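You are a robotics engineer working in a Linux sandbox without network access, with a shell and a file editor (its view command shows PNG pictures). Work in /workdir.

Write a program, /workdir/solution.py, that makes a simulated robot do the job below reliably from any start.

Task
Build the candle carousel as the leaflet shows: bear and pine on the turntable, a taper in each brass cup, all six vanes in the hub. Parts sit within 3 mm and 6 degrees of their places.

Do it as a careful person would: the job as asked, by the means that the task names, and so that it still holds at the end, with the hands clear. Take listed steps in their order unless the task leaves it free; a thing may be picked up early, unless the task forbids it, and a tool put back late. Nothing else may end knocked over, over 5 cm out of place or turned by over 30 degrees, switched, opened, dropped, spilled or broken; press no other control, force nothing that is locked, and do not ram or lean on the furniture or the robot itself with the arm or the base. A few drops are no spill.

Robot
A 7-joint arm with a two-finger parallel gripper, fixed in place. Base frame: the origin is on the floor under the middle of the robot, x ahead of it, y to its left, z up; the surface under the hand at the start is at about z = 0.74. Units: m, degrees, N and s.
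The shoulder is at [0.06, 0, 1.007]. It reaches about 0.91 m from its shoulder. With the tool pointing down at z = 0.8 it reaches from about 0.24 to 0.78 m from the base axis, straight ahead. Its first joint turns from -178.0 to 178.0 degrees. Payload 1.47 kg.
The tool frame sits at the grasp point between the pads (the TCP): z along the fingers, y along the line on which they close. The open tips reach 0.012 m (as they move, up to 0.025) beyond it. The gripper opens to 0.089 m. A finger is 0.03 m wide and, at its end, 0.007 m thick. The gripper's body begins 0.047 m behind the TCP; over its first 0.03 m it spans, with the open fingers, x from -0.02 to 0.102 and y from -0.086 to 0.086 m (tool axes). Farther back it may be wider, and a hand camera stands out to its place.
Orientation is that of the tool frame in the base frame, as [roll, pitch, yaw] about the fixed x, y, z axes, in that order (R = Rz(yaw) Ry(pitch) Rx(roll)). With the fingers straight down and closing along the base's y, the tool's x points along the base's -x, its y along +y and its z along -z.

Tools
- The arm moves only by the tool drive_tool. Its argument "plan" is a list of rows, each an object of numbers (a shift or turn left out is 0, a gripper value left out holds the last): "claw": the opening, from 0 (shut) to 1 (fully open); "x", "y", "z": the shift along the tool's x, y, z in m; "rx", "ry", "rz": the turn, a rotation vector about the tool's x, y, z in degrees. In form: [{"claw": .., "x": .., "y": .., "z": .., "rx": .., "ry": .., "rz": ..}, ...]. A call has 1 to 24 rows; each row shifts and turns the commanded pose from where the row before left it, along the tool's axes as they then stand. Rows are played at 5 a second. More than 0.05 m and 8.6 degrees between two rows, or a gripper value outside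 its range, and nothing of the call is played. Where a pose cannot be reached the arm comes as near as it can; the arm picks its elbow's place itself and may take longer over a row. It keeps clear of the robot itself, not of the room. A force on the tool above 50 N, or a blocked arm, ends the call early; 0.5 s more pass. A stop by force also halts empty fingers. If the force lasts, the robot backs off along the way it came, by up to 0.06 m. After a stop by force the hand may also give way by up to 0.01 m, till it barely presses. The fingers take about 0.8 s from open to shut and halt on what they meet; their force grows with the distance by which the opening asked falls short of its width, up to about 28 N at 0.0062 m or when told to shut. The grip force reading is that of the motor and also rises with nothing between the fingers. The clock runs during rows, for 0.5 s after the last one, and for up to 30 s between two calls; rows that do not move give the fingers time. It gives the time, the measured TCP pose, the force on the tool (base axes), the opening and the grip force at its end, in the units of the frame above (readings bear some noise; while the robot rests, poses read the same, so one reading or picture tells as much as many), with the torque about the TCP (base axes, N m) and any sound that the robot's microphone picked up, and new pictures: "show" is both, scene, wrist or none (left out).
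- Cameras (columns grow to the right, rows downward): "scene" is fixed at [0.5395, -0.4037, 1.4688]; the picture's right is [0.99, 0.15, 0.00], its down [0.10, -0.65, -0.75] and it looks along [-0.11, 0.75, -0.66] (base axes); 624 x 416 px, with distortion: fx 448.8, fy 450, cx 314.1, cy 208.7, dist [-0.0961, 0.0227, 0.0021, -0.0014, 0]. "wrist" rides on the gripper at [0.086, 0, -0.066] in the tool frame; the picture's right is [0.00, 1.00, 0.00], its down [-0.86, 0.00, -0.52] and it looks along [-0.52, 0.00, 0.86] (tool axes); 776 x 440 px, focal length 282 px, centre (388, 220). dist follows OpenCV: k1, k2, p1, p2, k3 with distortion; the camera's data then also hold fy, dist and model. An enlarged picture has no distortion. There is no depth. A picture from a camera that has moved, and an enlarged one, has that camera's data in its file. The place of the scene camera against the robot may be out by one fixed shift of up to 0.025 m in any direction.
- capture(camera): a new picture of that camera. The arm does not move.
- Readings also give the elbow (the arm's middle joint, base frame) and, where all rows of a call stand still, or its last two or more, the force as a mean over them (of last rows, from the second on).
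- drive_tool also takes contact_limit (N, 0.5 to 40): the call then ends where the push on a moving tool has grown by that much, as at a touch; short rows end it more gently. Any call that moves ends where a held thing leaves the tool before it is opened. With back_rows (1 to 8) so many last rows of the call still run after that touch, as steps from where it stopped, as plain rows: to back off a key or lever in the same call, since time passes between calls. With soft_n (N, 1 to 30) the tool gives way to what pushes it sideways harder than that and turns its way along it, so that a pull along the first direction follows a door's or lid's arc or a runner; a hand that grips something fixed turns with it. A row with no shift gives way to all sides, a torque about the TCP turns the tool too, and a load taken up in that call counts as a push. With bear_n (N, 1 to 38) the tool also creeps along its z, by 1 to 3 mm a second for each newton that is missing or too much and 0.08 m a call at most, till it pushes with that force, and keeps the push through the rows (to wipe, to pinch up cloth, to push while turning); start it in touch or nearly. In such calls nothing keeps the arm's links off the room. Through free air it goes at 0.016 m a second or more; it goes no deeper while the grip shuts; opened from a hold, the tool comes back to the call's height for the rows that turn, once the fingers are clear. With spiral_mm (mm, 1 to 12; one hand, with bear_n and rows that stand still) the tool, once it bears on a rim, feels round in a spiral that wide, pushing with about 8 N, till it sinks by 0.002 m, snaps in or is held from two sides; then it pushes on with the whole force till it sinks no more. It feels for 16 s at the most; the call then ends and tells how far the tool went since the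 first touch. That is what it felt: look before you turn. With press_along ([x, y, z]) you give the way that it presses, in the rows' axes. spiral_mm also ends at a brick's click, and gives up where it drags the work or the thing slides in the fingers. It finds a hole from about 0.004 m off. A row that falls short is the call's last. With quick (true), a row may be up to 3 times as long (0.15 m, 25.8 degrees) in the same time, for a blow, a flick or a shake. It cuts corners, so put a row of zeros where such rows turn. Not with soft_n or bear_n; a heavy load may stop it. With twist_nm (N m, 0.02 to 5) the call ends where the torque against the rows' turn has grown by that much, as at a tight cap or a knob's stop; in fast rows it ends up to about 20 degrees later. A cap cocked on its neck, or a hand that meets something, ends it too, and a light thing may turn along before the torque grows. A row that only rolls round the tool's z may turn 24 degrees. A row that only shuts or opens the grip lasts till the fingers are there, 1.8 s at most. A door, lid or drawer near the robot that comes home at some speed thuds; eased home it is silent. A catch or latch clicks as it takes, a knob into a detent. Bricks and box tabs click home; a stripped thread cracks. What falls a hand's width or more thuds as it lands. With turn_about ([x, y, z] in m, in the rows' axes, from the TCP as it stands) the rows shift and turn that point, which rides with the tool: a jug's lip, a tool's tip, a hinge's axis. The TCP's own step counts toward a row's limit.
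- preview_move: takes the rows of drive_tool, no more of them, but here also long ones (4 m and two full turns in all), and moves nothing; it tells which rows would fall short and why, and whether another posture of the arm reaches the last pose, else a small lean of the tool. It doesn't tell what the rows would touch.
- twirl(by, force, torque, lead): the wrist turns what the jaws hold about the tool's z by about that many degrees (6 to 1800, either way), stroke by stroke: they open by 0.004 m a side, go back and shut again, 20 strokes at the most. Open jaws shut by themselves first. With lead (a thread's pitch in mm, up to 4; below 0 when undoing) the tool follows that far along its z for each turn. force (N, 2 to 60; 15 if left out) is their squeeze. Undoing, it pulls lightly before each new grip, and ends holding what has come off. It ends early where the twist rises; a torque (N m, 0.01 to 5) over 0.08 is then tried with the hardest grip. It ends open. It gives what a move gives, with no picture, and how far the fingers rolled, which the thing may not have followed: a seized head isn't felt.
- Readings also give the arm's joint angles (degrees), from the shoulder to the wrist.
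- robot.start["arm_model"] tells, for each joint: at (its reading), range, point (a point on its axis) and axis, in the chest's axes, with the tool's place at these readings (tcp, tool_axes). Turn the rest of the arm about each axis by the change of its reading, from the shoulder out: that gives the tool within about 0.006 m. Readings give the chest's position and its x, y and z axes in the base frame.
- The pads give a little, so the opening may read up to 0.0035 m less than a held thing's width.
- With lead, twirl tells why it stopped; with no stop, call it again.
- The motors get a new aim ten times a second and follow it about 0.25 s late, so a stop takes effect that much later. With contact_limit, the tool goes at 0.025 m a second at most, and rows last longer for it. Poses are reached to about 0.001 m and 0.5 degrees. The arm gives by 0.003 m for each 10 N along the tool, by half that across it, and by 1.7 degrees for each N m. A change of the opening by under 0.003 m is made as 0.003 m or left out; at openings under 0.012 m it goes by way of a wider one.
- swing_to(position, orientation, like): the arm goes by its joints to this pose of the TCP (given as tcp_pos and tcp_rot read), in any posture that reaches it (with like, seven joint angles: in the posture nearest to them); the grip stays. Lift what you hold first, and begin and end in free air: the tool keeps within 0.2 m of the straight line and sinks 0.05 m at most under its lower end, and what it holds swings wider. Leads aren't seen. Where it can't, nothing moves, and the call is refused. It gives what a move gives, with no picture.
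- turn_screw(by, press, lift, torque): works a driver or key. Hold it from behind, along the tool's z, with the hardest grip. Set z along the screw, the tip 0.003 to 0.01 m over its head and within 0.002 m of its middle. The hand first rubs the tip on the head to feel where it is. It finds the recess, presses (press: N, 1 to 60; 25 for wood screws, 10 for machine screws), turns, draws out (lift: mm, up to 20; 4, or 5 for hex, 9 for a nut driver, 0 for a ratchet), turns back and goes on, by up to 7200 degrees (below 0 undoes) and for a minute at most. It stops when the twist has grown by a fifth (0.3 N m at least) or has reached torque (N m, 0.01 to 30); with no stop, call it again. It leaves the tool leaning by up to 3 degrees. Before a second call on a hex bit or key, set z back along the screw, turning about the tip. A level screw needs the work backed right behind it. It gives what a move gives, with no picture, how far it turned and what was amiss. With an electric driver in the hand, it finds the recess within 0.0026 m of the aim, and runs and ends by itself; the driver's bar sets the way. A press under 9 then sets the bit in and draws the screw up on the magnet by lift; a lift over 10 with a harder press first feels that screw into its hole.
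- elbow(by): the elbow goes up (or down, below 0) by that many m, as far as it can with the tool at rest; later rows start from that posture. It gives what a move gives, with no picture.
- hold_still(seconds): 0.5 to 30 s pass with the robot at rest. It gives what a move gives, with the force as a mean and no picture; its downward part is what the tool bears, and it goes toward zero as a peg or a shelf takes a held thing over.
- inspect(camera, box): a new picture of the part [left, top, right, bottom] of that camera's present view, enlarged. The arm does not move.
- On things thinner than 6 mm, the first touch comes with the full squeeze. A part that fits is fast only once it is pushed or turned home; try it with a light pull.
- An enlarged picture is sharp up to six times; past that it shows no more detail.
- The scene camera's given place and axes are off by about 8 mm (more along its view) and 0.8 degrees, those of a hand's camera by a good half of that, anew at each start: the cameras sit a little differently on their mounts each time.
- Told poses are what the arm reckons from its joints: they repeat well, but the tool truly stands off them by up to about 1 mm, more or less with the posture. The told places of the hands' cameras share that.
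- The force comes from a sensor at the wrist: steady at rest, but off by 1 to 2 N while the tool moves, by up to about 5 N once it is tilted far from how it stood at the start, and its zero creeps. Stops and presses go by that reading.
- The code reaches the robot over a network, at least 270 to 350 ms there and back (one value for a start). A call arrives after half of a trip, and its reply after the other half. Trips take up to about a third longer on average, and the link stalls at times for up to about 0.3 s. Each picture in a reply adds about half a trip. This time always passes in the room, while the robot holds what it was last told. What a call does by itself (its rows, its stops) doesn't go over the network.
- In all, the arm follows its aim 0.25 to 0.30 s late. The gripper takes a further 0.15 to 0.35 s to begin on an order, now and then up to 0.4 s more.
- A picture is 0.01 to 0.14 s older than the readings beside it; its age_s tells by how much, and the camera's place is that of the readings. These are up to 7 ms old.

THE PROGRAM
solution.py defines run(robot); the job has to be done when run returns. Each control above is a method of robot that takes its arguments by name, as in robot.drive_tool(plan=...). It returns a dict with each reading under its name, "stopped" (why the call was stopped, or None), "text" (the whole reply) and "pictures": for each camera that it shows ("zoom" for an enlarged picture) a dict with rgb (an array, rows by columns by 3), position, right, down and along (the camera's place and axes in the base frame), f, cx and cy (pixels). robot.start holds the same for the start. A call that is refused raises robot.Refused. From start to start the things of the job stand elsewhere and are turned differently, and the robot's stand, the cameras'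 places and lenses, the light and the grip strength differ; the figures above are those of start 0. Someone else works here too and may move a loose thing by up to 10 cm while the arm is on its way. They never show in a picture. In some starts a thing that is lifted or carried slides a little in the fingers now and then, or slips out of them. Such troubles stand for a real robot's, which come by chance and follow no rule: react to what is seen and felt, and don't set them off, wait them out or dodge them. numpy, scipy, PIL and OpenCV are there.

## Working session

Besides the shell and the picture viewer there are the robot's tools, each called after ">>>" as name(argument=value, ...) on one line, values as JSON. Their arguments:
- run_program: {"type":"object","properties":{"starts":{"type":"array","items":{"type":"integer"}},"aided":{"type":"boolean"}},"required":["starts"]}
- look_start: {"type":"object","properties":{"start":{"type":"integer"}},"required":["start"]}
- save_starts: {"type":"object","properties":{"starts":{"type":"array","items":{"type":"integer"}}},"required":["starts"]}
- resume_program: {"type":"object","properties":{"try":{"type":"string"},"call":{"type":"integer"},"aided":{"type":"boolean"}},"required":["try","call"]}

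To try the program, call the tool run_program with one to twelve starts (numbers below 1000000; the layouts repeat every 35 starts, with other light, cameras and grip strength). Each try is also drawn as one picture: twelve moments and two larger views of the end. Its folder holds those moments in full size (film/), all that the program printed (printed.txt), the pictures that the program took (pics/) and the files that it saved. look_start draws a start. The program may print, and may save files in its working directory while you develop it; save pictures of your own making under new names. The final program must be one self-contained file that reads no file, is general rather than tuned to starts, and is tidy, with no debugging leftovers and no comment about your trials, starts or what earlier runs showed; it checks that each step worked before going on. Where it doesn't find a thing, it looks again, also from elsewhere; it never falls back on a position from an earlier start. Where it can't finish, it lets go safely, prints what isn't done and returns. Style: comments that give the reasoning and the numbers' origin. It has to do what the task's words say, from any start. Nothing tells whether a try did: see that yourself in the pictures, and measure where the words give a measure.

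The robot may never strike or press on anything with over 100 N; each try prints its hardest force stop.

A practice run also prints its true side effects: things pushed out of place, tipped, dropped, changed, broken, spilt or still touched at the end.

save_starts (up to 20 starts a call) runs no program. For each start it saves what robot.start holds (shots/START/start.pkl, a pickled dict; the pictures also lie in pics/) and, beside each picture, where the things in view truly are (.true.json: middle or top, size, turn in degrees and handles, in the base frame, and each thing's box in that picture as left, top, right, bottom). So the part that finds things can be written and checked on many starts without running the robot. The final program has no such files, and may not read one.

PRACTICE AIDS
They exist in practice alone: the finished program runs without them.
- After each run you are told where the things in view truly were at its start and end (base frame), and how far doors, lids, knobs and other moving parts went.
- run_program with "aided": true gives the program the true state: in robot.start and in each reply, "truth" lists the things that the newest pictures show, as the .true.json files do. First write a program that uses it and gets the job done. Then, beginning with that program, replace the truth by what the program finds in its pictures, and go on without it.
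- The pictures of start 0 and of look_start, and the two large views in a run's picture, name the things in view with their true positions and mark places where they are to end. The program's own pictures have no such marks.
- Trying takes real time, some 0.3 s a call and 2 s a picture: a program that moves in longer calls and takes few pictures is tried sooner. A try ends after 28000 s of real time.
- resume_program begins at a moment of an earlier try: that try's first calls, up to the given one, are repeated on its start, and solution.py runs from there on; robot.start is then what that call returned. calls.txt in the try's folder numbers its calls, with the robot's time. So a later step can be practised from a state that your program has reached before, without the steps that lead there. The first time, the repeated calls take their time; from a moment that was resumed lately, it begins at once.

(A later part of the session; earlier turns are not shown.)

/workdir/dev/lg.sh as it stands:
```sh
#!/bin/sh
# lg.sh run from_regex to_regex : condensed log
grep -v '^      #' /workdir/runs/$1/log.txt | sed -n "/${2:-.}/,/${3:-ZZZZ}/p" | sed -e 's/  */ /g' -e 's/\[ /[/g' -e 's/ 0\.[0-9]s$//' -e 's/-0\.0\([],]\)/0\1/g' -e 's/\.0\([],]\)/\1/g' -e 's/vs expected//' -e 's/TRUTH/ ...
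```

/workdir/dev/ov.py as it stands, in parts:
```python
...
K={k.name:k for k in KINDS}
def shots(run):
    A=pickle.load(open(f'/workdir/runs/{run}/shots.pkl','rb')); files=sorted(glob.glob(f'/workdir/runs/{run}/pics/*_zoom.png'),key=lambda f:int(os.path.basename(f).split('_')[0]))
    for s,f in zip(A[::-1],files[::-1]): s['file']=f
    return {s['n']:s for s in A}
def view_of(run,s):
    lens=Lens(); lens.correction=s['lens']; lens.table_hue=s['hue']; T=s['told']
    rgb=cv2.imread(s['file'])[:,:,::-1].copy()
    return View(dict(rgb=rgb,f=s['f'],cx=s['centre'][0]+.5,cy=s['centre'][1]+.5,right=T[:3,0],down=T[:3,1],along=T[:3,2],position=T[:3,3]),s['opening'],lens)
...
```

```bash
cd /workdir && cat src/80_lookout.py
```

```text
# ---------------------------------------------------------------------------
# Looking about with the hand camera
# ---------------------------------------------------------------------------

# The survey goes out and back, high enough to pass over the leaflet. For each sweep: the
# camera's distance from the shoulder, the tilt of the fingers, and the azimuths.
SURVEY_HEIGHT = 1.19
SWEEPS = ((0.57, 15, (100, 60, 25, -10, -50)), (0.72, 35, (-35, 0, 30, 60, 95)))
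# Spreads of a held part's pose about the fingertips: level, across the pads and down. The pads centre
# it, its weight may draw it down or turn it a little, and only a knock shifts it far.
IN_HAND, KNOCKED = (1, 0.3, 2, 3, 4, 1), (6, 1, 6, 5, 15, 5)


class Lookout:
    def __init__(self, robot, planner):
        self.robot, self.planner, self.arm, self.scene = robot, planner, planner.arm, planner.scene
        self.lens, self.surveys, self.gauge_views = Lens(), 0, []
        self.first = View(robot.start["pictures"]["wrist"], self.arm.opening, self.lens)
        self.expected_hold = None

    def picture(self, points=None):
        """A picture of the whole view, or enlarged about the points (sharp up to six times)."""
        size = self.first.size
        low, high = 0 * size, size
        if points is not None:
            pixels = self.first.project(apply(self.first.tool @ inv(self.arm.pose), points))[0]
            low, high = np.clip([pixels.min(0), pixels.max(0)], 0, size)
        half = size / 2 * np.clip(1.2 * ((high - low) / size).max(), 1 / 6, 1)
        middle = np.clip((low + high) / 2, half, size - half)
        box = np.r_[middle - half, middle + half].round().astype(int).tolist()
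        reply = self.robot.inspect(camera="wrist", box=box)
        view = View(reply["pictures"]["zoom"], self.arm.opening, self.lens)
        self.arm.correct(view.tool)
        if self.arm.load:
            view.own.append(self.arm.load.body)
        return view

    def close_ups(self, things, count, distance, earlier=(), watch=False, turned=False):
        """Add pictures of the things from new sides; with watch, a whole view goes with each."""
        views, points = list(earlier), np.vstack([thing.cloud for thing in things])
        for _ in range(count):
            self.planner.travel(self.planner.view_point(points, things, distance, views, turned))
            if watch:
                views.append(self.picture())
                self.watch(views[-1])
            views.append(self.picture(points))
        return views

    def watch(self, view):
        """Make sure that nothing in a whole view has been moved. An alarm that a survey has since
        shown to be false is not raised again."""
        for thing in self.scene.things:
            if (thing.parent is None and not self.scene.in_doubt(thing.kind, thing.pose)
                    and self.scene.left_its_place(thing, view)
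                    and (thing.kind is LEAFLET or self.scene.refit(thing, [view]).support < FOUND)):
                self.scene.doubted.append((thing.kind, thing.pose))
                raise Setback(f"a {thing.kind.name} is no longer where it was")

    def overview(self):
        """Pictures of the whole table, each time from other places, and the carousel in them."""
        views, space = [], Space(self.scene).swept
        for reach, tilt, azimuths in SWEEPS:
            for azimuth in np.add(azimuths, (0, -12, 8)[self.surveys % 3]):
                tool = pointing_down(0, tilt)
                tool = (shift(*self.planner.chain.shoulder[:2], SURVEY_HEIGHT) @ rot("z", azimuth)
                        @ shift(*((reach, 0, 0) - (tool @ MOUNT)[:3, 3])) @ tool)
                joints, room = self.planner.chain.inverse(tool)
                if room[0] > 1 and self.planner.room_at(space, joints)[0] > 0.035:
                    self.planner.travel(tool)
                    views.append(self.picture())
        self.surveys += 1
        if not views:
            raise Setback("there is no place to look from")
        if not self.gauge_views:
            self.lens.learn_hue(views)
            self.scene.outline = whole_table(views).table_outline()
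        if not self.scene.find_base(views):
            raise Setback("the base is not to be seen")
        if self.gauge_views:
            self.audit()
        else:
            self.calibrate(views)
        return views

    def calibrate(self, distant):
        """Find the camera's true seat from the base, which is large and of known size."""
        base = self.scene.one(BASE)
        if not self.scene.all(LEAFLET):
            self.scene.search(LEAFLET, whole_table(distant), USUAL)
        # What else stands on the table is not known yet, so the hand keeps above the turntable's top.
        self.scene.strangers = sheet(base.centre, 0.3, TABLE + 0.13)
        near = self.close_ups([base], 4, 0.28, turned=True)
        for _ in range(2):
            base.put(calibrate(self.lens, BASE.shape, base.pose, near + distant))
            found = self.scene.best_fit(BASE, base.pose, near, [])
            base.put(found.pose)
        if found.support < 0.5:
            self.lens.correction = np.eye(4)
            self.scene.things.remove(base)
            raise Setback("the pictures of the base do not agree")
        self.gauge_views = near

    def calibrate_near(self):
        """From afar, a shift of the camera looks like a turn; close looks tell them apart."""
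        base, rough = self.scene.one(BASE), self.lens.correction
        # The fingertips keep above the pin's top, wherever the base may be pushed meanwhile.
        self.scene.strangers = np.r_[self.scene.strangers, sheet(base.centre, 0.11, TABLE + 0.045)]
        near, others = self.close_ups([base], 3, 0.13, turned=True), self.scene.bodies(base)
        T = fit(BASE.shape, base.pose, near, others=others).pose
        # The earlier pictures only count if the base has not been moved since.
        views = near + self.gauge_views * bool(gap(base.pose, T)[0] < 1.5 * MM)
        T = calibrate(self.lens, BASE.shape, T, views, others, NEARBY)
        if min(fit(BASE.shape, T, [view], reaches=(), others=others).support for view in near) < FOUND - 0.1:
            self.lens.correction, self.gauge_views = rough, []
            raise Setback("the base did not stand still while the camera was measured against it")
        base.put(T)

    def survey(self):
        """Find everything anew; what does not show from above is searched for from close by."""
        scene, first, top = self.scene, not self.gauge_views, whole_table(self.overview())
        scene.take_stock(top)
        scene.find_strangers(top)
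        if first:
            self.calibrate_near()
            scene.find_strangers(top)
        for points, things in scene.hiding_places(self.arm.slips):
            if not scene.missing():
                break
            views = []
            for _ in range(3):
                self.planner.travel(self.planner.view_point(points, things, 0.28, views))
                views.append(self.picture(np.vstack([points + step for step in level(circle(0.05, 4), 0)])))
            efforts = (USUAL, ON_WOOD, FALLEN) + (() if first else (ASKEW,))
            scene.search_all(TopView(views, points.mean(0), 0.2), efforts)
            scene.find_strangers(top)

    def study(self, thing):
        """Measure a thing and its neighbours from close by; gives the pictures."""
        scene, views = self.scene, self.close_ups([thing], 2, 0.19, watch=not thing.parent)
        if thing.parent:
            scene.refit(thing.parent, views)
        found = scene.refit(thing, views)
        if found.support < SURE:
            views = self.close_ups([thing], 1, 0.19, views)
            found = scene.refit(thing, views)
        if thing.parent:
            if scene.in_its_seat(thing, found, views, 0.45):
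                return views
            scene.loosen(thing)
        if found.support < SURE:
            found = scene.reconsider(thing, found, TopView(views, thing.centre, 0.13))
        if thing not in scene.things:
            scene.doubted.append((thing.kind, thing.pose))
            raise Setback(f"the {thing.kind.name} is not where it was")
        thing.turn_least(scene.right_way_round(thing.kind, found, views, scene.bodies(thing)).pose)
        for other in scene.things:
            if (other is not thing and not other.parent and other.kind is not LEAFLET
                    and np.linalg.norm(other.centre - thing.centre) < other.kind.shape.radius + 0.08):
                scene.refit(other, views)
        scene.adopt()
        return views

    def confirm(self, thing, views):
        """Refit the thing. The newest picture must bear it out; earlier ones only add depth."""
        self.scene.refit(thing, views)
        newest = fit(thing.kind.shape, thing.pose, views[-1:], UNMOVED, NEARBY[2:], self.scene.bodies(thing))
        if thing.kind in PLAY and thing.parent and newest.seen < GLIMPSE:
            # The hand hides it; it stands as it did if the base and all that rides on it do.
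            riders = self.scene.children(thing)
            return (self.confirm(self.scene.one(BASE), views)
                    and all(self.scene.looks_right(rider, views) > 0.4 for rider in riders))
        if newest.support < FOUND and len(views) > 1:
            del views[:-1]
            newest = self.scene.refit(thing, views)
        return newest.support > FOUND

    def check_hold(self, view):
        """Measure how the part sits in the fingers."""
        part, tool, others = self.arm.load, self.arm.pose, self.scene.bodies()
        shape, expected = part.kind.shape, tool @ self.expected_hold
        tips = tool @ shift(z=fingertip(self.arm.opening) - 5 * MM)
        plumb = tips @ rot("y", np.degrees(np.arctan2(-tool[2, 0], -tool[2, 2])))
        del view.own[1:]
        # A vane's shank may have stayed on its corners, or have come flat since.
        fits = [fit(shape, expected @ rolled(roll), [view], IN_HAND, FROM_AFAR[1:], others, plumb)
                for roll in (fan(0, 8) if part.kind is VANE else [0])]
        found = max(fits, key=lambda other: merit(other) + 0.04 * (other is fits[0]))
        if found.seen < 0.08:
            found = Fit(expected, 1.0, 0.0)  # too little shows to know better
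        # A slide down is mostly along the line of sight, where a fit needs a start near the truth.
        slid = fit(shape, shift(z=-4 * MM) @ expected, [view], IN_HAND, FROM_AFAR[1:], others, plumb)
        if merit(slid) > found.support + 0.1:
            found, self.expected_hold = slid, inv(tool) @ slid.pose
        if found.support < FOUND:
            knocked = max((fit(shape, tips @ rot("y", pivoted) @ inv(tips) @ expected, [view], KNOCKED,
                               FROM_AFAR, others, plumb) for pivoted in fan(0, 12, 24)), key=merit)
            # With more freedom a fit always gains a little, so it has to gain clearly.
            if knocked.support > found.support + 0.2:
                found, self.expected_hold = knocked, inv(tool) @ knocked.pose
        if found.support < FOUND / 2:
            self.arm.wait()
            raise Setback(f"the {part.kind.name} does not sit in the fingers as it should")
        part.put(found.pose)
        view.own.append(part.body)

    def came_along(self, thing, view, motion):
        """Whether the picture shows the thing moved by the hand's motion rather than left behind."""
        left, moved = (merit(fit(thing.kind.shape, T, [view], IN_SEAT, FROM_AFAR[1:]))
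                       for T in (thing.pose, motion @ thing.pose))
        return moved > max(left + 0.15, FOUND)

    def find_carousel(self, carrier):
        """Find the carousel again from above it, with a part in the hand. If the hand hides the carrier
        of that part's seat, it is measured from the side."""
        base, view = self.scene.one(BASE), self.picture()
        self.check_hold(view)
        if self.scene.refit(base, [view]).support < 0.5:
            self.scene.find_base([view])
            if self.scene.refit(base, [view]).support < 0.5:
                self.overview()
                return
        seen = {thing: self.scene.refit(thing, [view]).seen
                for thing in self.scene.family(base) if thing.kind in PLAY}
        if seen.get(carrier, 1) < GLIMPSE:
            views = self.close_ups([carrier], 2, 0.2)
            for thing in (base, *seen):
                self.scene.refit(thing, views)

    def audit(self):
        """Look at the carousel from three sides; a part that is not in its seat is loose again."""
        base, *parts = self.scene.family(self.scene.one(BASE))
        views = self.close_ups([base, *parts], 3, 0.33)
        if self.scene.refit(base, views).support < FOUND:
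            raise Setback("the base is not where it was")
        for part in parts:
            if part.parent and not self.scene.in_its_seat(part, self.scene.refit(part, views), views, 0.7):
                self.study(part)


def sheet(centre, half, height):
    """Points all over a level square, for the hand to keep above."""
    return level(centre[:2] + np.mgrid[-half:half:0.02, -half:half:0.02].reshape(2, -1).T, height)
```

```bash
cd /workdir && W=170 dev/lg.sh 029_start362 'STEP bear' 'STEP taper' | grep -v 'refit\|hold\|search' | head -50; echo -----; W=170 dev/lg.sh 029_start357 '.' 'STEP turntable' | grep -v 'refit' | cut -c1-120 | tail -n 22
```

```text
STEP bear t 159.2 call 79
 plan bear cost 9.9 11.1s grasp [-12.6,0,51.1] [180,-50,0] w8.0 seat [462.1,369.2,773.7] [0,0.1,38.1]
 study bear [130.2,684.2,739.9] [0,0,165.7]
 plan bear cost 10.1 6.5s grasp [-12.6,0,51.1] [180,-50,0] w8.0 seat [462.1,369.2,773.7] [0,0.1,38.1]
 take
PRINT Setback: the fingers did not shut on the bear. t 205.5 call 97
SURVEY t 210.5
 AUDIT
 surveyed 16s missing [] strangers 0
STEP bear t 253.3 call 126
 plan bear cost 5.5 2.6s grasp [-14.8,0,40.4] [180,-60,0] w8.0 seat [462.4,369.6,774] [0,0.1,37.6]
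 study bear [69.2,641.7,740] [0,0,156.5]
 plan bear cost 5.5 2.7s grasp [-14.8,0,40.4] [180,-60,0] w8.0 seat [462.4,369.6,774] [0,0.1,37.6]
 take
 plan bear cost 0.5 0.1s grasp [-15.2,0,40.3] [180,-60,0] w8.2 seat [462.4,369.6,774] [0,0.1,37.6]
 approach
 find_carousel
 insert
 settled [0. -0.1 0.4] 0.2deg
 lowered: touched True short [1.4 0.6 3.3]
 study bear [465.2,371.2,774.2] [-0.8,0.3,34.8]
 plan bear cost 5.0 0.9s grasp [-14.8,0,40.4] [180,-60,0] w8.0 seat [465.3,371,773.8] [0,0.2,32.3]
 plan bear cost 5.0 0.9s grasp [-14.8,0,40.4] [180,-60,0] w8.0 seat [465.3,371,773.8] [0,0.2,32.3]
 take
 plan bear cost 0.5 0.1s grasp [-15,0,40.5] [180,-60,0] w8.2 seat [465.3,371,773.8] [0,0.2,32.3]
 approach
 find_carousel
 insert
 settled [-0.1 0.8 -0.2] 0.1deg
 lowered: touched True short [-0. -0.3 1.2]
 study bear [466.1,371.5,774.3] [-0.4,0.2,31.5]
 built 14s cpu
STEP pine t 435.2 call 234
 plan pine cost 13.4 7.6s grasp [0,0,53.8] [-180,0,-180] w8.0 TABLE [120.1,500,740] [0,0,0]
 study pine [262.6,674,739.7] [0,0,107]
 plan pine cost 13.4 5.9s grasp [0,0,53.8] [-180,0,-180] w8.0 TABLE [120.1,500,740] [0,0,0]
 take
 plan pine cost 13.0 2.0s grasp [0.3,-0.1,53.8] [179.6,-0.2,180] w8.2 TABLE [120.1,500,740] [0,0,0]
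 put_down
 NOT built 16s cpu
STEP pine t 497.1 call 260
 plan pine cost 5.2 1.7s grasp [12.8,0,41.4] [-180,-60,-180] w8.0 seat [506.4,304.8,773.9] [-0.1,-0.1,-148.8]
 study pine [120.1,500.8,740] [0,0,0]
 plan pine cost 5.2 1.6s grasp [12.8,0,41.4] [-180,-60,-180] w8.0 seat [506.4,304.8,773.9] [-0.1,-0.1,-148.8]
 take
 plan pine cost 0.6 0.1s grasp [12.6,0,41.6] [-180,-60,-180] w8.2 seat [506.4,304.8,773.9] [-0.1,-0.1,-148.8]
 approach
 find_carousel
 insert
 settled [-0.1 -0.4 0.4] 0.4deg
-----
 insert
 settled [0.2 0.6 -0.1] 0.2deg
 lowered: touched False short [1.1 0.8 1.1]
 built 7s cpu
STEP vane t 1147.2 call 554
 plan vane cost 6.4 1.0s grasp [7.3,-3.3,29.2] [171.7,15.8,177.7] w9.4 seat [327.2,188.3,921.5] [-0.1,0.1,-111.8]
 study vane [191.9,701.4,754.1] [-35.4,8.5,71.9]
 plan vane cost 6.3 1.1s grasp [7.3,-3.3,29.2] [171.7,15.8,177.7] w9.4 seat [327.2,188.3,921.5] [-0.1,0.1,-111.8]
 take
 hold vane s0.66 seen0.55  [-0.1,0.2,-0.5] [0.6,0,0.1] 
 plan vane cost 2.0 0.1s grasp [7.3,-0.2,29.8] [179.4,16,-179.9] w8.0 seat [327.2,188.3,921.5] [-0.1,0.1,-111.8]
 approach
 find_carousel
 hold vane s0.60 seen0.56  [-0.4,0.2,-0.9] [0.4,0.1,-0.1] 
 hold vane s0.66 seen0.56  [-0.3,0.2,-0.8] [0.4,0,-0.1] 
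 hold vane s0.62 seen0.56  [-0.4,0.2,-0.8] [0.3,0.1,0] 
 insert
 settled [-0.3 0. -0.1] 0.3deg
 lowered: touched True short [0.8 0.4 3.3]
 built 4s cpu
 AUDIT
PRINT The carousel is built. t 1214.2 call 589
```

```bash
cd /workdir && grep -n 'lowered\|PRINT\|^STEP' runs/029_start359/log.txt | sed -n 1,32p | cut -c1-120; echo; grep -n 'lowered\|PRINT\|^STEP' runs/029_start384/log.txt | sed -n 1,24p | cut -c1-120
```

```text
84:STEP turntable t 150.7 call 61
131:  lowered: touched True short [-0.2  1.1  3.3]
138:STEP bear t 208.9 call 92
194:  lowered: touched False short [0.2 0.2 1. ]
223:STEP pine t 289.8 call 141
261:STEP pine t 349.5 call 167
316:  lowered: touched True short [0.5 0.7 2.7]
334:STEP taper t 411.7 call 208
392:  lowered: touched False short [ 0.8 -0.4  2.4]
399:STEP taper t 468.1 call 240
461:  lowered: touched False short [-0.1  0.3  2.6]
468:STEP taper t 535.0 call 278
525:  lowered: touched True short [-0.4 -0.1 14.7]
536:  lowered: touched True short [-0.5 -0.2 11.8]
547:  lowered: touched True short [-1.   0.1 10.9]
558:  lowered: touched True short [-0.8 -0.4 11.9]
567:  lowered: touched True short [-0.9 -0.3 12.4]
578:  lowered: touched True short [-1.3 -0.2 11.6]
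588:  lowered: touched True short [-0.2 -0.5 11.3]
599:  lowered: touched True short [ 0.2 -0.4 12.8]
604:PRINT Setback: the taper does not go into its seat. t 663.8 call 358
665:STEP taper t 732.5 call 394
724:  lowered: touched False short [ 0.3 -0.2  0.5]
731:STEP hub t 800.0 call 430
776:  lowered: touched False short [0.2 0.4 2.3]
783:STEP vane t 854.6 call 457
828:STEP vane t 968.2 call 485
886:  lowered: touched False short [0.3 0.1 2.3]
893:STEP vane t 1047.2 call 518
953:  lowered: touched False short [ 0.1 -0.4  0.3]
960:STEP vane t 1111.6 call 553
1013:  lowered: touched False short [ 0.2  0.  -0.1]

60:STEP turntable t 96.0 call 44
108:  lowered: touched True short [0.2 0.6 2.2]
115:STEP bear t 154.1 call 76
167:  lowered: touched True short [0.1 0.6 6.1]
178:  lowered: touched True short [0.4 0.7 2.1]
202:STEP pine t 237.9 call 127
261:  lowered: touched True short [0.1 0.7 9.8]
269:  lowered: touched True short [0.9 0.4 9.9]
277:  lowered: touched True short [ 0.6  0.2 10. ]
288:  lowered: touched True short [ 1.2  0.5 10. ]
299:  lowered: touched True short [-0.1  0.8 10.8]
310:  lowered: touched True short [-0.1 -0.   9.3]
321:  lowered: touched True short [-0.4 -0.3  9.7]
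332:  lowered: touched True short [0.  0.1 9. ]
338:PRINT Setback: the seat of the pine has moved. t 354.4 call 207
398:STEP pine t 418.4 call 242
456:  lowered: touched True short [0.4 1.3 4.6]
474:STEP taper t 494.5 call 286
532:  lowered: touched True short [ 0.6 -0.2  1.9]
539:STEP taper t 556.7 call 318
598:  lowered: touched False short [-0.2  0.3  1.7]
605:STEP taper t 615.5 call 353
661:  lowered: touched True short [-0.2  0.   0.8]
668:STEP hub t 670.1 call 387
```

```bash
cd /workdir && sed -n '468,552p' runs/029_start359/log.txt | sed -e 's/  */ /g' -e 's/, /,/g' -e "s/ ''$//" | cut -c1-165 | grep -v 'inspect' | tail -n 52
```

```text
 plan taper cost 0.0 0.1s grasp [-4.5,-0.1,75.0] [-179.5,-15.9,-0.1] w17.5 seat [402.1,278.1,765.0] [0.0,0.0,-107.0]
 approach
 #295 swing t561.0 n0 [0.7559,0.1392,1.0205] [179.9,-15.2,-0.2] w0.0175 F[-0.1,0.1,-0.9] q[12,39,0,58,-3,68,13]
 #296 swing t563.6 n0 [0.5899,0.2411,1.0248] [179.7,-6.1,-53.3] w0.0175 F[0.1,0.2,-0.4] q[28,20,-2,81,-6,78,81]
 #297 swing t566.0 n0 [0.4086,0.2582,1.0195] [-179.3,-15.7,-107.2] w0.0175 F[-0.3,0.0,-0.2] q[42,2,0,104,-9,86,150]
 find_carousel
 hold taper s0.39 seen0.78 vs expected [0.3,-0.0,-0.5] [0.2,-1.3,0.0] 
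 refit base s0.69 seen0.5/1 moved [-0.3 0.9 0. ] 0.5deg 0.0s
 refit turntable s0.72 seen0.3/1 moved [-0.2 0.3 -0.1] 2.9deg misfit 0.2mm 0.1deg 0.0s
 hold taper s0.39 seen0.77 vs expected [0.1,-0.0,-0.3] [-0.2,-0.3,-0.1] 
 refit base s0.75 seen0.6/1 moved [-0.1 -0.1 0. ] 0.1deg 0.0s
 #300 drive t571.0 n12 [0.4084,0.2585,0.9668] [-179.8,-15.6,-106.5] w0.0175 F[-0.3,-0.2,-0.2] q[41,4,0,111,-9,78,150]
 hold taper s0.35 seen0.77 vs expected [0.2,-0.0,1.2] [-0.2,-0.6,-0.1] 
 refit base s0.72 seen1.2/2 moved [ 0.1 -0.1 0. ] 0.0deg 0.1s
 #302 drive t575.3 n12 [0.4078,0.2609,0.917] [-179.8,-15.6,-106.5] w0.0175 F[-0.4,0.3,-0.2] q[41,6,0,116,-9,71,152]
 hold taper s0.36 seen0.77 vs expected [-0.4,-0.0,0.6] [-0.2,1.4,-0.1] 
 refit base s0.68 seen1.8/3 moved [-0. -0. 0.] 0.0deg 0.1s
 #304 drive t579.7 n13 [0.4018,0.2823,0.8652] [-179.7,-13.8,-106.5] w0.0175 F[-0.5,0.2,-0.4] q[42,11,1,119,-8,62,154]
 hold taper s0.31 seen0.77 vs expected [0.1,0.0,1.0] [0.0,0.1,0.0] 
 refit base s0.66 seen2.5/4 moved [ 0. -0.1 0.1] 0.0deg 0.1s
 insert
 #306 drive t582.2 n3 [0.4016,0.2834,0.8584] [-179.8,-15.0,-106.5] w0.0175 F[-0.4,0.1,-0.3] q[42,13,1,118,-9,62,155]
 #307 drive t583.5 n2 [0.4038,0.2825,0.8585] [-179.9,-15.0,-106.5] w0.0175 F[-0.3,0.3,-0.3] q[42,13,1,118,-9,62,155]
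 #308 drive t584.8 n2 [0.4023,0.2829,0.8584] [-179.8,-15.0,-106.5] w0.0175 F[-0.4,0.2,-0.3] q[42,13,1,118,-9,62,155]
 #309 drive t586.0 n2 [0.4028,0.284,0.8584] [-179.8,-15.0,-106.5] w0.0175 F[-0.4,0.0,-0.3] q[42,13,1,118,-9,62,155]
 settled [-0. 0.8 0. ] 0.2deg
 #310 drive t588.4 n15 [0.4033,0.2839,0.8531] [-179.8,-14.9,-106.5] w0.0175 F[-0.5,-0.1,0.1] q[42,13,1,118,-9,61,155]
 lowered: touched True short [-0.4 -0.1 14.7]
 #311 drive t590.3 n5 [0.4018,0.2835,0.8657] [-179.8,-14.9,-106.5] w0.0175 F[-0.3,0.2,-0.3] q[42,12,1,118,-9,63,155]
 hold taper s0.41 seen0.79 vs expected [-2.3,0.0,4.4] [0.0,4.9,-0.0] SLID 
 refit base s0.67 seen0.7/1 moved [-0. -0. 0.] 0.0deg 0.0s
 #313 drive t592.2 n2 [0.4016,0.2807,0.8623] [-179.9,-10.1,-106.6] w0.0175 F[-0.3,0.2,-0.2] q[41,9,1,123,-7,57,152]
 #314 drive t593.5 n2 [0.4028,0.2821,0.8619] [-179.9,-10.1,-106.6] w0.0175 F[-0.3,0.3,-0.2] q[41,9,1,123,-7,57,153]
 #315 drive t594.8 n2 [0.402,0.281,0.8617] [-179.9,-10.1,-106.6] w0.0175 F[-0.4,0.3,-0.4] q[41,9,1,123,-7,57,152]
 #316 drive t596.2 n2 [0.4031,0.2808,0.8617] [-179.9,-10.1,-106.6] w0.0175 F[-0.4,0.0,-0.3] q[40,9,1,123,-7,57,152]
 settled [ 0.6 -0.5 -0.7] 0.2deg
 #317 drive t598.7 n15 [0.4031,0.2811,0.8542] [-179.9,-10.1,-106.6] w0.0175 F[-0.1,0.1,0.1] q[40,10,1,123,-7,56,153]
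 lowered: touched True short [-0.5 -0.2 11.8]
 #318 drive t600.6 n5 [0.4017,0.2813,0.8688] [-179.9,-10.1,-106.6] w0.0175 F[-0.3,0.4,-0.5] q[40,8,1,123,-7,58,152]
 hold taper s0.42 seen0.86 vs expected [-1.6,0.0,0.9] [-0.2,5.2,-0.1] 
 refit base s0.61 seen0.7/1 moved [-0.1 -0.1 0. ] 0.0deg 0.5s
 #320 drive t603.3 n3 [0.401,0.2784,0.8633] [-179.8,-4.8,-106.6] w0.0175 F[-0.1,0.2,-0.1] q[39,5,1,128,-4,50,150]
 #321 drive t604.6 n2 [0.4023,0.2789,0.8631] [-179.8,-4.8,-106.6] w0.0175 F[-0.1,0.3,-0.3] q[39,6,1,128,-4,51,149]
 #322 drive t605.9 n2 [0.4023,0.279,0.8632] [-179.8,-4.8,-106.6] w0.0175 F[-0.4,0.3,-0.3] q[39,6,1,128,-4,51,149]
 #323 drive t607.3 n2 [0.4009,0.2785,0.8632] [-179.8,-4.8,-106.6] w0.0175 F[-0.1,0.1,-0.4] q[39,5,1,128,-4,50,150]
 settled [-1. -0.2 0. ] 0.2deg
 #324 drive t610.0 n15 [0.401,0.2784,0.8541] [-179.8,-4.8,-106.6] w0.0175 F[-0.1,-0.1,0.3] q[39,6,1,129,-4,49,150]
 lowered: touched True short [-1. 0.1 10.9]
 #325 drive t612.1 n6 [0.4012,0.2796,0.8703] [-179.8,-4.8,-106.6] w0.0175 F[-0.2,0.1,-0.3] q[39,5,1,128,-4,52,149]
 hold taper s0.34 seen0.88 vs expected [-0.6,0.0,0.5] [-0.0,2.0,-0.0] 
 refit base s0.55 seen0.7/1 moved [ 0.1 -0.2 0.1] 0.0deg 0.5s
 #327 drive t614.8 n3 [0.402,0.282,0.8624] [-179.7,-8.1,-106.7] w0.0175 F[-0.2,0.0,-0.3] q[40,8,2,125,-6,54,152]
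```

```bash
cd /workdir && sed -n '202,282p' runs/029_start384/log.txt | sed -e 's/  */ /g' -e 's/, /,/g' -e "s/ ''$//" | cut -c1-175 | grep -v 'inspect' | tail -n 58
```

```text
 plan pine cost 2.1 1.1s grasp [18.5,0.0,46.1] [180.0,30.0,0.0] w8.0 seat [330.7,253.9,774.9] [-0.0,0.2,50.9]
 take
 #136 drive t252.2 n2 [0.3558,0.5952,0.8669] [180.0,9.9,-24.0] w0.0164 F[0.4,0.0,0.1] q[59,46,2,67,9,68,81]
 #137 swing t253.4 n0 [0.3557,0.5953,0.9135] [180.0,9.9,-24.0] w0.0164 F[0.3,-0.2,-0.4] q[59,44,2,62,9,75,82]
 #138 swing t256.1 n0 [0.3267,0.5938,0.9031] [169.2,0.8,74.3] w0.0164 F[0.3,0.2,0.3] q[69,39,0,72,-12,69,-1]
 #139 swing t258.7 n0 [0.2886,0.6101,0.9141] [179.8,30.1,176.4] w0.0164 F[0.7,0.0,0.4] q[78,35,0,82,-34,63,-82]
 #140 swing t259.9 n0 [0.2887,0.6104,0.8461] [179.7,30.1,176.1] w0.0164 F[0.0,0.9,-0.3] q[78,40,0,84,-37,56,-77]
 refit pine s0.80 seen3.8/5 moved [0. 0.1 0.1] 0.4deg 0.1s
 #142 drive t261.7 n2 [0.289,0.6107,0.8268] [179.8,30.1,176.2] w0.0164 F[0.3,-0.1,0.2] q[78,42,0,85,-37,55,-76]
 #143 drive t264.6 n10 [0.3117,0.6088,0.7874] [179.8,30.1,176.2] w0.0164 F[0.2,-0.1,0.2] q[76,46,-1,84,-39,50,-75]
 #144 drive t266.4 n2 [0.3119,0.6091,0.7877] [179.8,30.1,175.9] w0.008 F[0.5,-0.2,0.2] q[76,46,-1,84,-38,51,-75]
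 #145 drive t269.2 n10 [0.3115,0.6093,0.8273] [179.8,30.1,175.9] w0.008 F[0.4,0.2,-0.2] q[76,42,0,84,-37,54,-78]
 hold pine s0.79 seen0.23 vs expected [0.3,0.1,0.8] [0.2,0.6,-0.1] 
 plan pine cost 0.3 0.1s grasp [18.5,0.1,46.8] [179.7,30.6,-0.1] w8.0 seat [330.7,253.9,774.9] [-0.0,0.2,50.9]
 approach
 #147 swing t271.4 n0 [0.3121,0.609,0.9943] [179.7,29.9,175.6] w0.008 F[0.4,0.7,0.3] q[77,33,0,72,-31,72,-89]
 #148 swing t274.0 n0 [0.362,0.2525,0.9916] [179.8,31.1,50.8] w0.008 F[0.7,-0.1,0.4] q[42,11,1,99,-4,101,-8]
 find_carousel
 hold pine s0.72 seen0.30 vs expected [1.1,-0.0,3.7] [-0.1,4.6,0.1] 
 refit base s0.76 seen0.6/1 moved [-0.4 0.8 0. ] 0.2deg 0.0s
 refit turntable s0.77 seen0.8/1 moved [ 0.1 -0.6 -0.4] 0.6deg misfit 0.2mm 0.1deg 0.0s
 hold pine s0.74 seen0.30 vs expected [1.1,-0.0,3.7] [-0.1,4.7,0.0] 
 refit turntable s0.78 seen0.8/1 moved [ 0. 0. -0.] 0.0deg misfit 0.2mm 0.1deg 0.0s
 #151 drive t278.3 n11 [0.3627,0.2533,0.9425] [179.8,34.8,49.9] w0.008 F[0.5,0.0,0.1] q[42,16,1,101,-4,98,-6]
 hold pine s0.75 seen0.30 vs expected [1.7,-0.1,3.7] [-0.2,3.9,0.1] 
 refit turntable s0.76 seen1.6/2 moved [0.1 0.1 0.1] 0.2deg misfit 0.2mm 0.1deg 0.1s
 #153 drive t282.1 n12 [0.3574,0.2578,0.8918] [-179.9,33.9,50.1] w0.008 F[0.5,0.1,0.0] q[42,18,2,106,-4,89,-5]
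 hold pine s0.72 seen0.30 vs expected [2.1,-0.0,3.9] [0.0,3.3,0.0] 
 refit turntable s0.73 seen2.4/3 moved [0.1 0.1 0.1] 0.3deg misfit 0.4mm 0.2deg 0.1s
 #155 drive t286.0 n12 [0.3428,0.2699,0.8399] [-179.7,33.5,50.7] w0.008 F[0.5,-0.1,0.1] q[43,22,3,110,-4,81,-3]
 hold pine s0.54 seen0.20 vs expected [-0.9,-0.1,-1.5] [-0.3,-1.1,0.2] 
 refit turntable s0.73 seen3.2/4 moved [0.1 0.2 0.1] 0.2deg misfit 0.5mm 0.2deg 0.2s
 insert
 #157 drive t288.6 n5 [0.3431,0.2702,0.8275] [-179.3,29.0,50.9] w0.008 F[0.7,-0.1,0.2] q[42,19,3,115,-3,74,-4]
 #158 drive t289.8 n2 [0.3425,0.2692,0.8275] [-179.3,29.1,50.9] w0.008 F[0.4,0.0,0.0] q[42,19,3,116,-3,74,-4]
 #159 drive t291.0 n2 [0.3433,0.27,0.8271] [-179.3,29.1,50.9] w0.008 F[0.5,0.0,0.1] q[42,19,3,115,-3,74,-4]
 #160 drive t292.3 n2 [0.3433,0.27,0.8271] [-179.3,29.1,50.9] w0.008 F[0.5,0.1,0.1] q[42,19,3,115,-3,74,-4]
 settled [ 0.4 0.4 -0.2] 0.4deg
 #161 drive t293.7 n9 [0.3428,0.2696,0.8264] [-179.3,29.1,50.9] w0.008 F[0.4,-0.2,0.6] q[42,19,3,116,-3,74,-4]
 lowered: touched True short [0.1 0.7 9.8]
 #162 drive t295.2 n3 [0.3429,0.2705,0.8345] [-179.3,29.0,50.9] w0.008 F[0.4,-0.2,0.2] q[42,19,3,115,-3,75,-4]
 hold pine s0.51 seen0.20 vs expected [-0.9,0.0,-1.6] [0.1,-0.6,-0.1] 
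 refit turntable s0.77 seen0.7/1 moved [-0.8 0.4 0.1] 3.6deg misfit 0.8mm 0.3deg 0.0s
 #164 drive t297.2 n3 [0.3424,0.2728,0.8271] [179.6,29.6,54.2] w0.008 F[1.6,-0.7,-0.6] q[43,20,4,115,-5,75,-5]
 settled [ 0.3 -0.2 -0.2] 0.2deg
 #165 drive t298.7 n9 [0.343,0.2733,0.8265] [179.8,29.5,54.2] w0.008 F[1.1,-0.3,1.0] q[43,20,4,115,-5,75,-5]
 lowered: touched True short [0.9 0.4 9.9]
 #166 drive t300.2 n3 [0.3429,0.2731,0.8343] [179.8,29.5,54.2] w0.008 F[0.5,0.1,-0.1] q[43,19,4,114,-5,76,-5]
 hold pine s0.52 seen0.20 vs expected [-0.9,-0.1,-1.5] [-0.4,-0.7,0.2] 
 refit turntable s0.75 seen0.7/1 moved [-0.2 0. 0.1] 2.9deg misfit 0.9mm 0.3deg 0.0s
 #168 drive t302.2 n3 [0.3439,0.276,0.8272] [-179.6,29.2,57.5] w0.008 F[1.6,-0.9,0.9] q[43,20,4,115,-6,74,-7]
 settled [ 0.3 0.1 -0.2] 0.2deg
 #169 drive t303.7 n9 [0.3442,0.2761,0.8267] [-179.5,29.1,57.5] w0.008 F[0.9,-0.4,1.1] q[43,20,4,115,-6,74,-7]
 lowered: touched True short [ 0.6 0.2 10. ]
 #170 drive t305.2 n3 [0.3428,0.2758,0.8342] [-179.5,29.1,57.5] w0.008 F[0.7,0.1,-0.2] q[43,19,4,115,-6,75,-7]
 hold pine s0.53 seen0.20 vs expected [-0.7,0.2,-1.5] [0.6,-1.2,-0.3] 
 refit turntable s0.66 seen0.7/1 moved [-0.1 -0.2 -0. ] 2.6deg misfit 0.8mm 0.4deg 0.0s
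 #172 drive t307.2 n3 [0.3423,0.2766,0.8274] [179.0,28.8,59.5] w0.008 F[1.3,-0.1,-0.3] q[44,19,5,116,-8,74,-7]
```

```bash
cd /workdir && cat dev/ov.py; grep -h 'hold taper' runs/029_start359/log.txt | awk '{print $3}' | tr '\n' ' '; echo; for s in 353 354 355 356 357 362 366 368 377 381 384; do echo -n "$s: "; grep -h 'hold taper' runs/029_start$s/log.txt | awk '{print substr($3,3)}' | tr '\n' ' '; echo; done; dev/py ov.py 029_start359 2 305 305r 312 312r
```

```text
# ov.py run cols n1 n2 ... -> v.jpg overlay of the program's model on its pictures
from lib import *
K={k.name:k for k in KINDS}
def shots(run):
    A=pickle.load(open(f'/workdir/runs/{run}/shots.pkl','rb')); files=sorted(glob.glob(f'/workdir/runs/{run}/pics/*_zoom.png'),key=lambda f:int(os.path.basename(f).split('_')[0]))
    for s,f in zip(A[::-1],files[::-1]): s['file']=f
    return {s['n']:s for s in A}
def view_of(run,s):
    lens=Lens(); lens.correction=s['lens']; lens.table_hue=s['hue']; T=s['told']
    rgb=cv2.imread(s['file'])[:,:,::-1].copy()
    return View(dict(rgb=rgb,f=s['f'],cx=s['centre'][0]+.5,cy=s['centre'][1]+.5,right=T[:3,0],down=T[:3,1],along=T[:3,2],position=T[:3,3]),s['opening'],lens)
def scene_of(s):
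    S=Scene(); S.things=[Thing(K[n],T) for n,T,_ in s['things']]; S.outline=s['outline']; S.strangers=s['strangers']; return S
if __name__=='__main__':
    run=sys.argv[1]; A=shots(run); ims=[]; cols=int(sys.argv[2])
    for n in sys.argv[3:]:
        raw=n.endswith('r'); s=A[int(n.strip('r'))]; v=view_of(run,s); B=scene_of(s).bodies()
        if s['load']: B.append((K[s['load'][0]].shape,v.tool@s['load'][2]))
        im=v.rgb[:,:,::-1].copy()
        if not raw:
            for b in B: overlay(v,[b],im,[x for x in B if x is not b])
        ims.append(im if cols<=2 else cv2.resize(im,None,fx=2/cols,fy=2/cols,interpolation=cv2.INTER_AREA))
    mont(ims,cols,'v.jpg')
s0.43 s0.49 s0.52 s0.54 s0.57 s0.55 s0.45 s0.61 s0.60 s0.64 s0.62 s0.65 s0.59 s0.39 s0.39 s0.35 s0.36 s0.31 s0.41 s0.42 s0.34 s0.38 s0.42 s0.35 s0.34 s0.42 s0.42 s0.56 s0.59 s0.56 s0.57 s0.51 
353: .50 .58 .55 .49 .50 .51 .55 .59 .54 .61 .61 .61 .58 .66 .66 .66 .65 .66 
354: .53 .62 .62 .64 .66 .59 .60 .71 .72 .72 .73 .72 .57 .56 .57 .55 .58 .60 
355: .69 .70 .65 .67 .63 .59 .52 .67 .66 .71 .71 .66 .61 .59 .56 .60 .54 .52 
356: .60 .74 .76 .77 .77 .80 .52 .58 .53 .54 .54 .53 .63 .71 .73 .70 .64 .67 
357: .56 .38 .41 .42 .41 .48 .56 .61 .61 .66 .66 .71 .49 .62 .62 .58 .55 .52 
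362: .45 .71 .69 .71 .69 .64 .46 .67 .63 .71 .77 .61 .47 .64 .62 .60 .54 .59 
366: .42 .48 .48 .51 .47 .41 .56 .61 .60 .61 .62 .65 .56 .64 .67 .62 .56 .56 
368: .44 .49 .54 .51 .56 .58 .39 .57 .61 .61 .59 .53 .57 .60 .59 .62 .61 .59 
377: .63 .47 .47 .51 .48 .58 .52 .55 .45 .48 .40 .51 .60 .54 .53 .52 .59 .59 
381: .53 .45 .44 .49 .55 .48 .59 .64 .64 .65 .61 .61 .56 .58 .61 .60 .58 .56 
384: .76 .78 .69 .67 .67 .66 .58 .54 .57 .60 .66 .55 .71 .82 .82 .83 .72 .69 
```

View /workdir/dev/v.jpg

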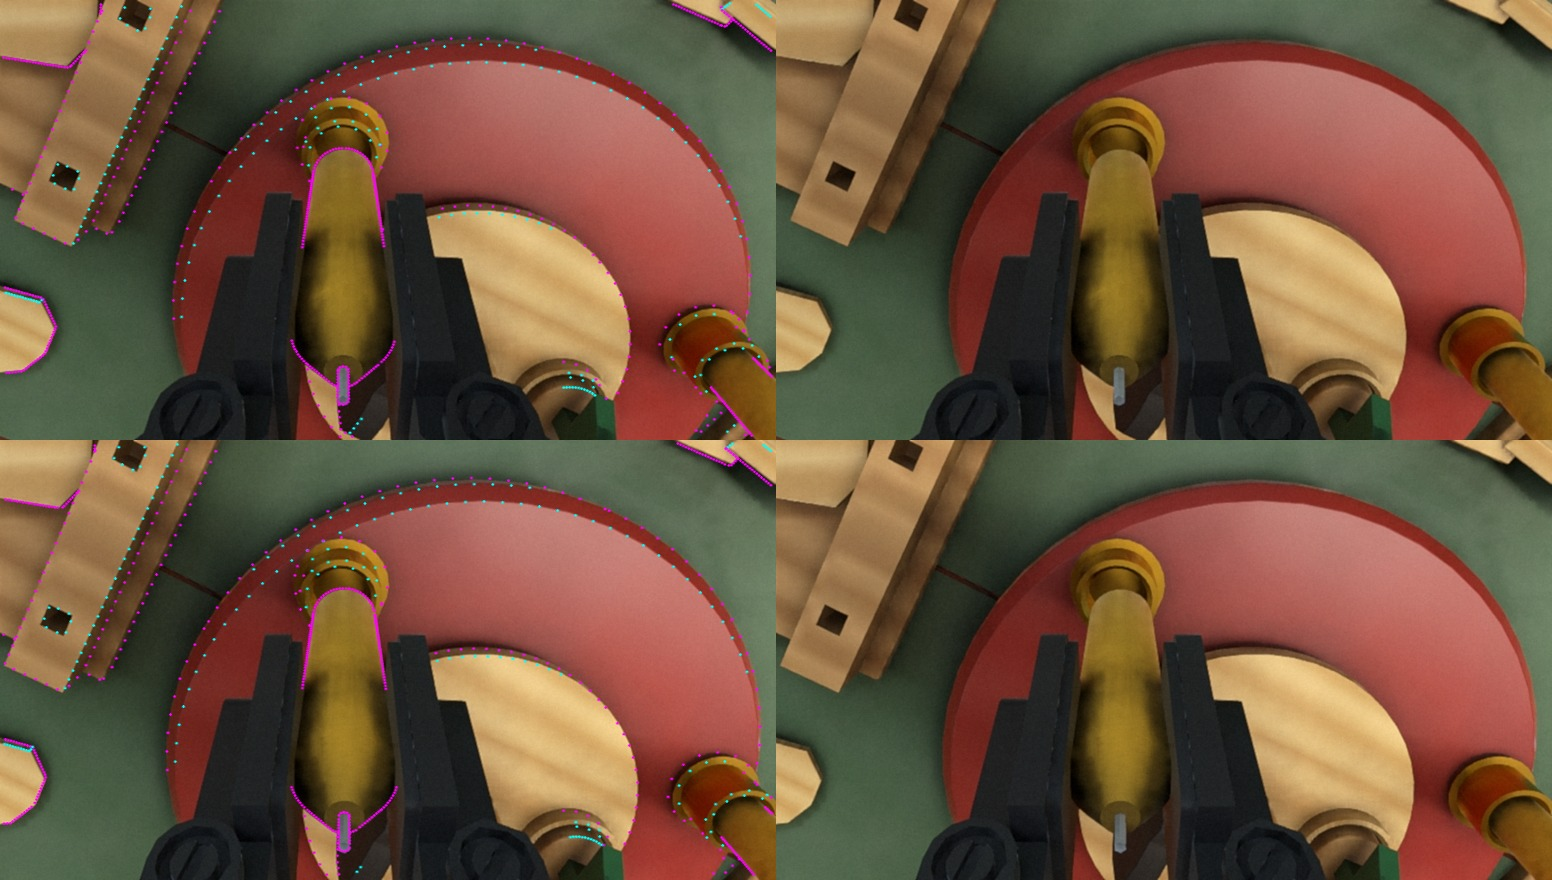

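```bash
cd /workdir && cat > dev/u2.py <<'EOF'
from ov import *
run=sys.argv[1]; A=shots(run); ims=[]
for n in sys.argv[2:]:
    s=A[int(n)]; v=view_of(run,s); im=v.rgb[:,:,::-1].copy()
    b=(K[s['load'][0]].shape,v.tool@s['load'][2]); 
    k=1100/s['f']; M=np.array([[k,0,150-k*s['centre'][0]],[0,k,260-k*s['centre'][1]]])
    ims.append(cv2.warpAffine(im,M,(300,640),flags=cv2.INTER_CUBIC))
im=np.hstack(ims)
for y in range(0,640,40): im[y,::6]=(255,255,0)
cv2.imwrite('v.jpg',im)
EOF
grep -n 'inspect' runs/029_start359/log.txt | awk '{print $2}' | tr -d '#' | awk '$1>285 && $1<360' | tr '\n' ' '; dev/py u2.py 029_start359 294 299 305 312 319; sed -n '/^def fit/,/^def [a-z_]*(/p' src/50_vision.py | head -90
```

```text
286 289 294 298 299 301 303 305 312 319 326 333 338 345 351 358 def fit(shape, prior, views, sigma=STANDING, reaches=FROM_AFAR, others=(), pivot=None):
    """Move the shape till its edges lie on those in the pictures.

    support is the share of its edges that the pictures bear out; seen counts the views,
    each by the share of the edges that it shows.
    """
    T = prior
    stiffness = stiffness_of(sigma, np.eye(4) if pivot is None else shift(*-T[:3, 3]) @ pivot)
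    for reach in (*reaches, None):
        found = [Edges(shape, T, view, (reach or 1) * MM, others) for view in views]
        found = [edges for edges in found if edges.count >= 6]
        if not found:
            return Fit(T, 0.0, 0.0)
        if reach is None:
            borne_out, total = sum(edges.support() for edges in found)
            return Fit(T, borne_out / total, sum(edges.share for edges in found))
        G = np.vstack([edges.gradient() for edges in found])
        arm = np.vstack([edges.points for edges in found]) - T[:3, 3]
        T = nudge(T, robust_step(
            np.c_[G, np.cross(arm, G)], np.concatenate([edges.offset for edges in found]),
            np.concatenate([edges.weight() for edges in found]),
            np.concatenate([np.full(edges.count, edges.noise) for edges in found]),
            reach * MM, stiffness, offset_to(T, prior)))


def calibrate(lens, shape, T, views, others=(), reaches=(12, 12, *FROM_AFAR)):
```

View /workdir/dev/v.jpg

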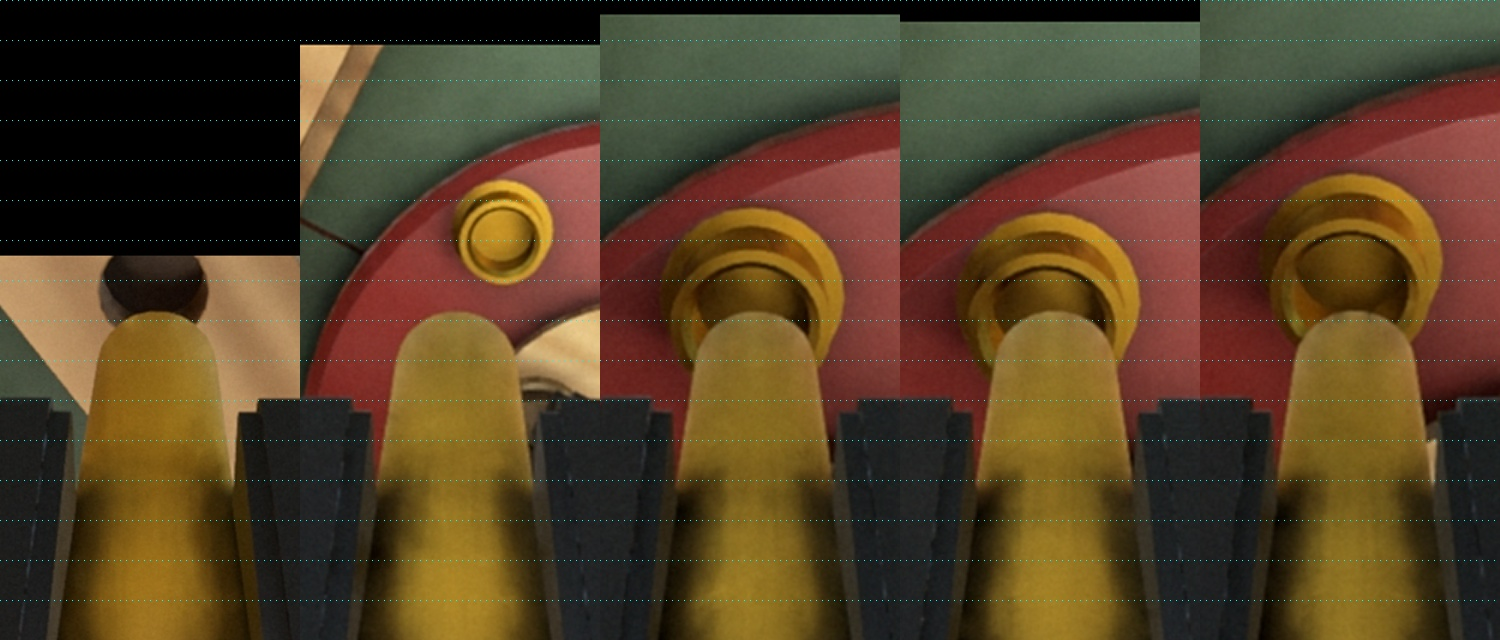

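```bash
cd /workdir && sed -n '468,499p' runs/029_start359/log.txt | sed -e 's/  */ /g' -e 's/, /,/g' -e "s/ ''$//" | cut -c1-165 | grep -v 'inspect\|swing' | tail -n 22; grep -h 'study taper\|plan taper.*w17' runs/029_start359/log.txt | cut -c1-130 | head -12; dev/py ov.py 029_start359 2 289 294 299 303; grep -n 'TAPER' src/30_kit.py
```

```text
STEP taper t 535.0 call 278
 plan taper cost 0.0 0.2s grasp [-3.9,0.0,74.5] [180.0,-15.0,0.0] w18.0 seat [402.1,278.1,765.0] [0.0,0.0,-107.0]
 study taper [761.3,138.6,746.6] [0.5,-0.3,-0.2]
 refit taper s0.79 seen3.5/4 moved [-0.3 -0.4 -0.6] 0.5deg 0.1s
 refit candle block s0.86 seen2.5/4 moved [-0.1 0. -0.1] 0.0deg 0.1s
 plan taper cost 0.0 0.3s grasp [-3.9,0.0,74.5] [180.0,-15.0,0.0] w18.0 seat [402.1,278.1,765.0] [0.0,0.0,-107.0]
 take
 #287 drive t546.0 n2 [0.6849,0.1531,0.8928] [-179.8,10.2,71.1] w0.0265 F[-0.3,-0.2,0.0] q[17,45,-1,63,-8,78,-52]
 refit taper s0.78 seen4.2/5 moved [ 0.1 -0.1 0.1] 0.2deg 0.1s
 #290 drive t550.4 n2 [0.7451,0.1378,0.8643] [179.9,-15.2,-0.2] w0.0265 F[0.1,0.1,-0.4] q[13,40,-1,81,-4,44,15]
 #291 drive t553.5 n11 [0.7567,0.1386,0.8204] [179.9,-15.2,-0.2] w0.0265 F[-0.1,0.2,-0.4] q[12,46,-1,78,-4,40,15]
 #292 drive t555.1 n2 [0.7568,0.1386,0.8207] [179.9,-15.2,-0.2] w0.0175 F[-0.2,0.2,-0.3] q[12,46,-1,78,-4,40,15]
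 #293 drive t558.6 n13 [0.7568,0.1381,0.8757] [179.9,-15.2,-0.2] w0.0175 F[0.0,0.1,-0.9] q[12,42,-1,76,-4,47,15]
 hold taper s0.59 seen0.82 vs expected [0.2,-0.1,0.7] [-0.5,-0.9,-0.1] 
 plan taper cost 0.0 0.1s grasp [-4.5,-0.1,75.0] [-179.5,-15.9,-0.1] w17.5 seat [402.1,278.1,765.0] [0.0,0.0,-107.0]
 approach
 find_carousel
  study taper [671.9, 74.3, 745.9] [0.5, 0.2, 0.7]
  study taper [716.7, 106.1, 746.6] [0.4, -0.3, 1.8]
  study taper [761.3, 138.6, 746.6] [0.5, -0.3, -0.2]
    plan taper cost 0.0 0.1s grasp [-4.5, -0.1, 75.0] [-179.5, -15.9, -0.1] w17.5 seat [402.1, 278.1, 765.0] [0.0, 0.0, -107.0]
    plan taper cost 8.2 1.2s grasp [-1.3, 0.1, 79.8] [-179.8, -5.7, -0.2] w17.5 TABLE [100.0, 500.0, 740.0] [0.0, 0.0, 60.0]
  study taper [96.6, 492.4, 740.0] [-0.0, 0.0, 59.9]
    plan taper cost 0.0 0.1s grasp [0.4, -0.1, 75.4] [180.0, -0.3, -180.0] w17.5 seat [403.1, 278.7, 765.3] [-0.0, 0.0, -136.4]
157:TAPER = Kind("taper", 3, taper_shape(), 0, downs=[None, (1, 0, 0)], entry=15)
166:KINDS = (BASE, LEAFLET, TURNTABLE, HUB, TAPER, HOLDER, BLOCK, BEAR, PINE, VANE)
169:         TAPER: (BASE, CUPS), HUB: (TURNTABLE, [COLLAR]), VANE: (HUB, SOCKETS)}
173:STORES = {VANE: (HOLDER, SLOTS), TAPER: (BLOCK, BORES)}
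```

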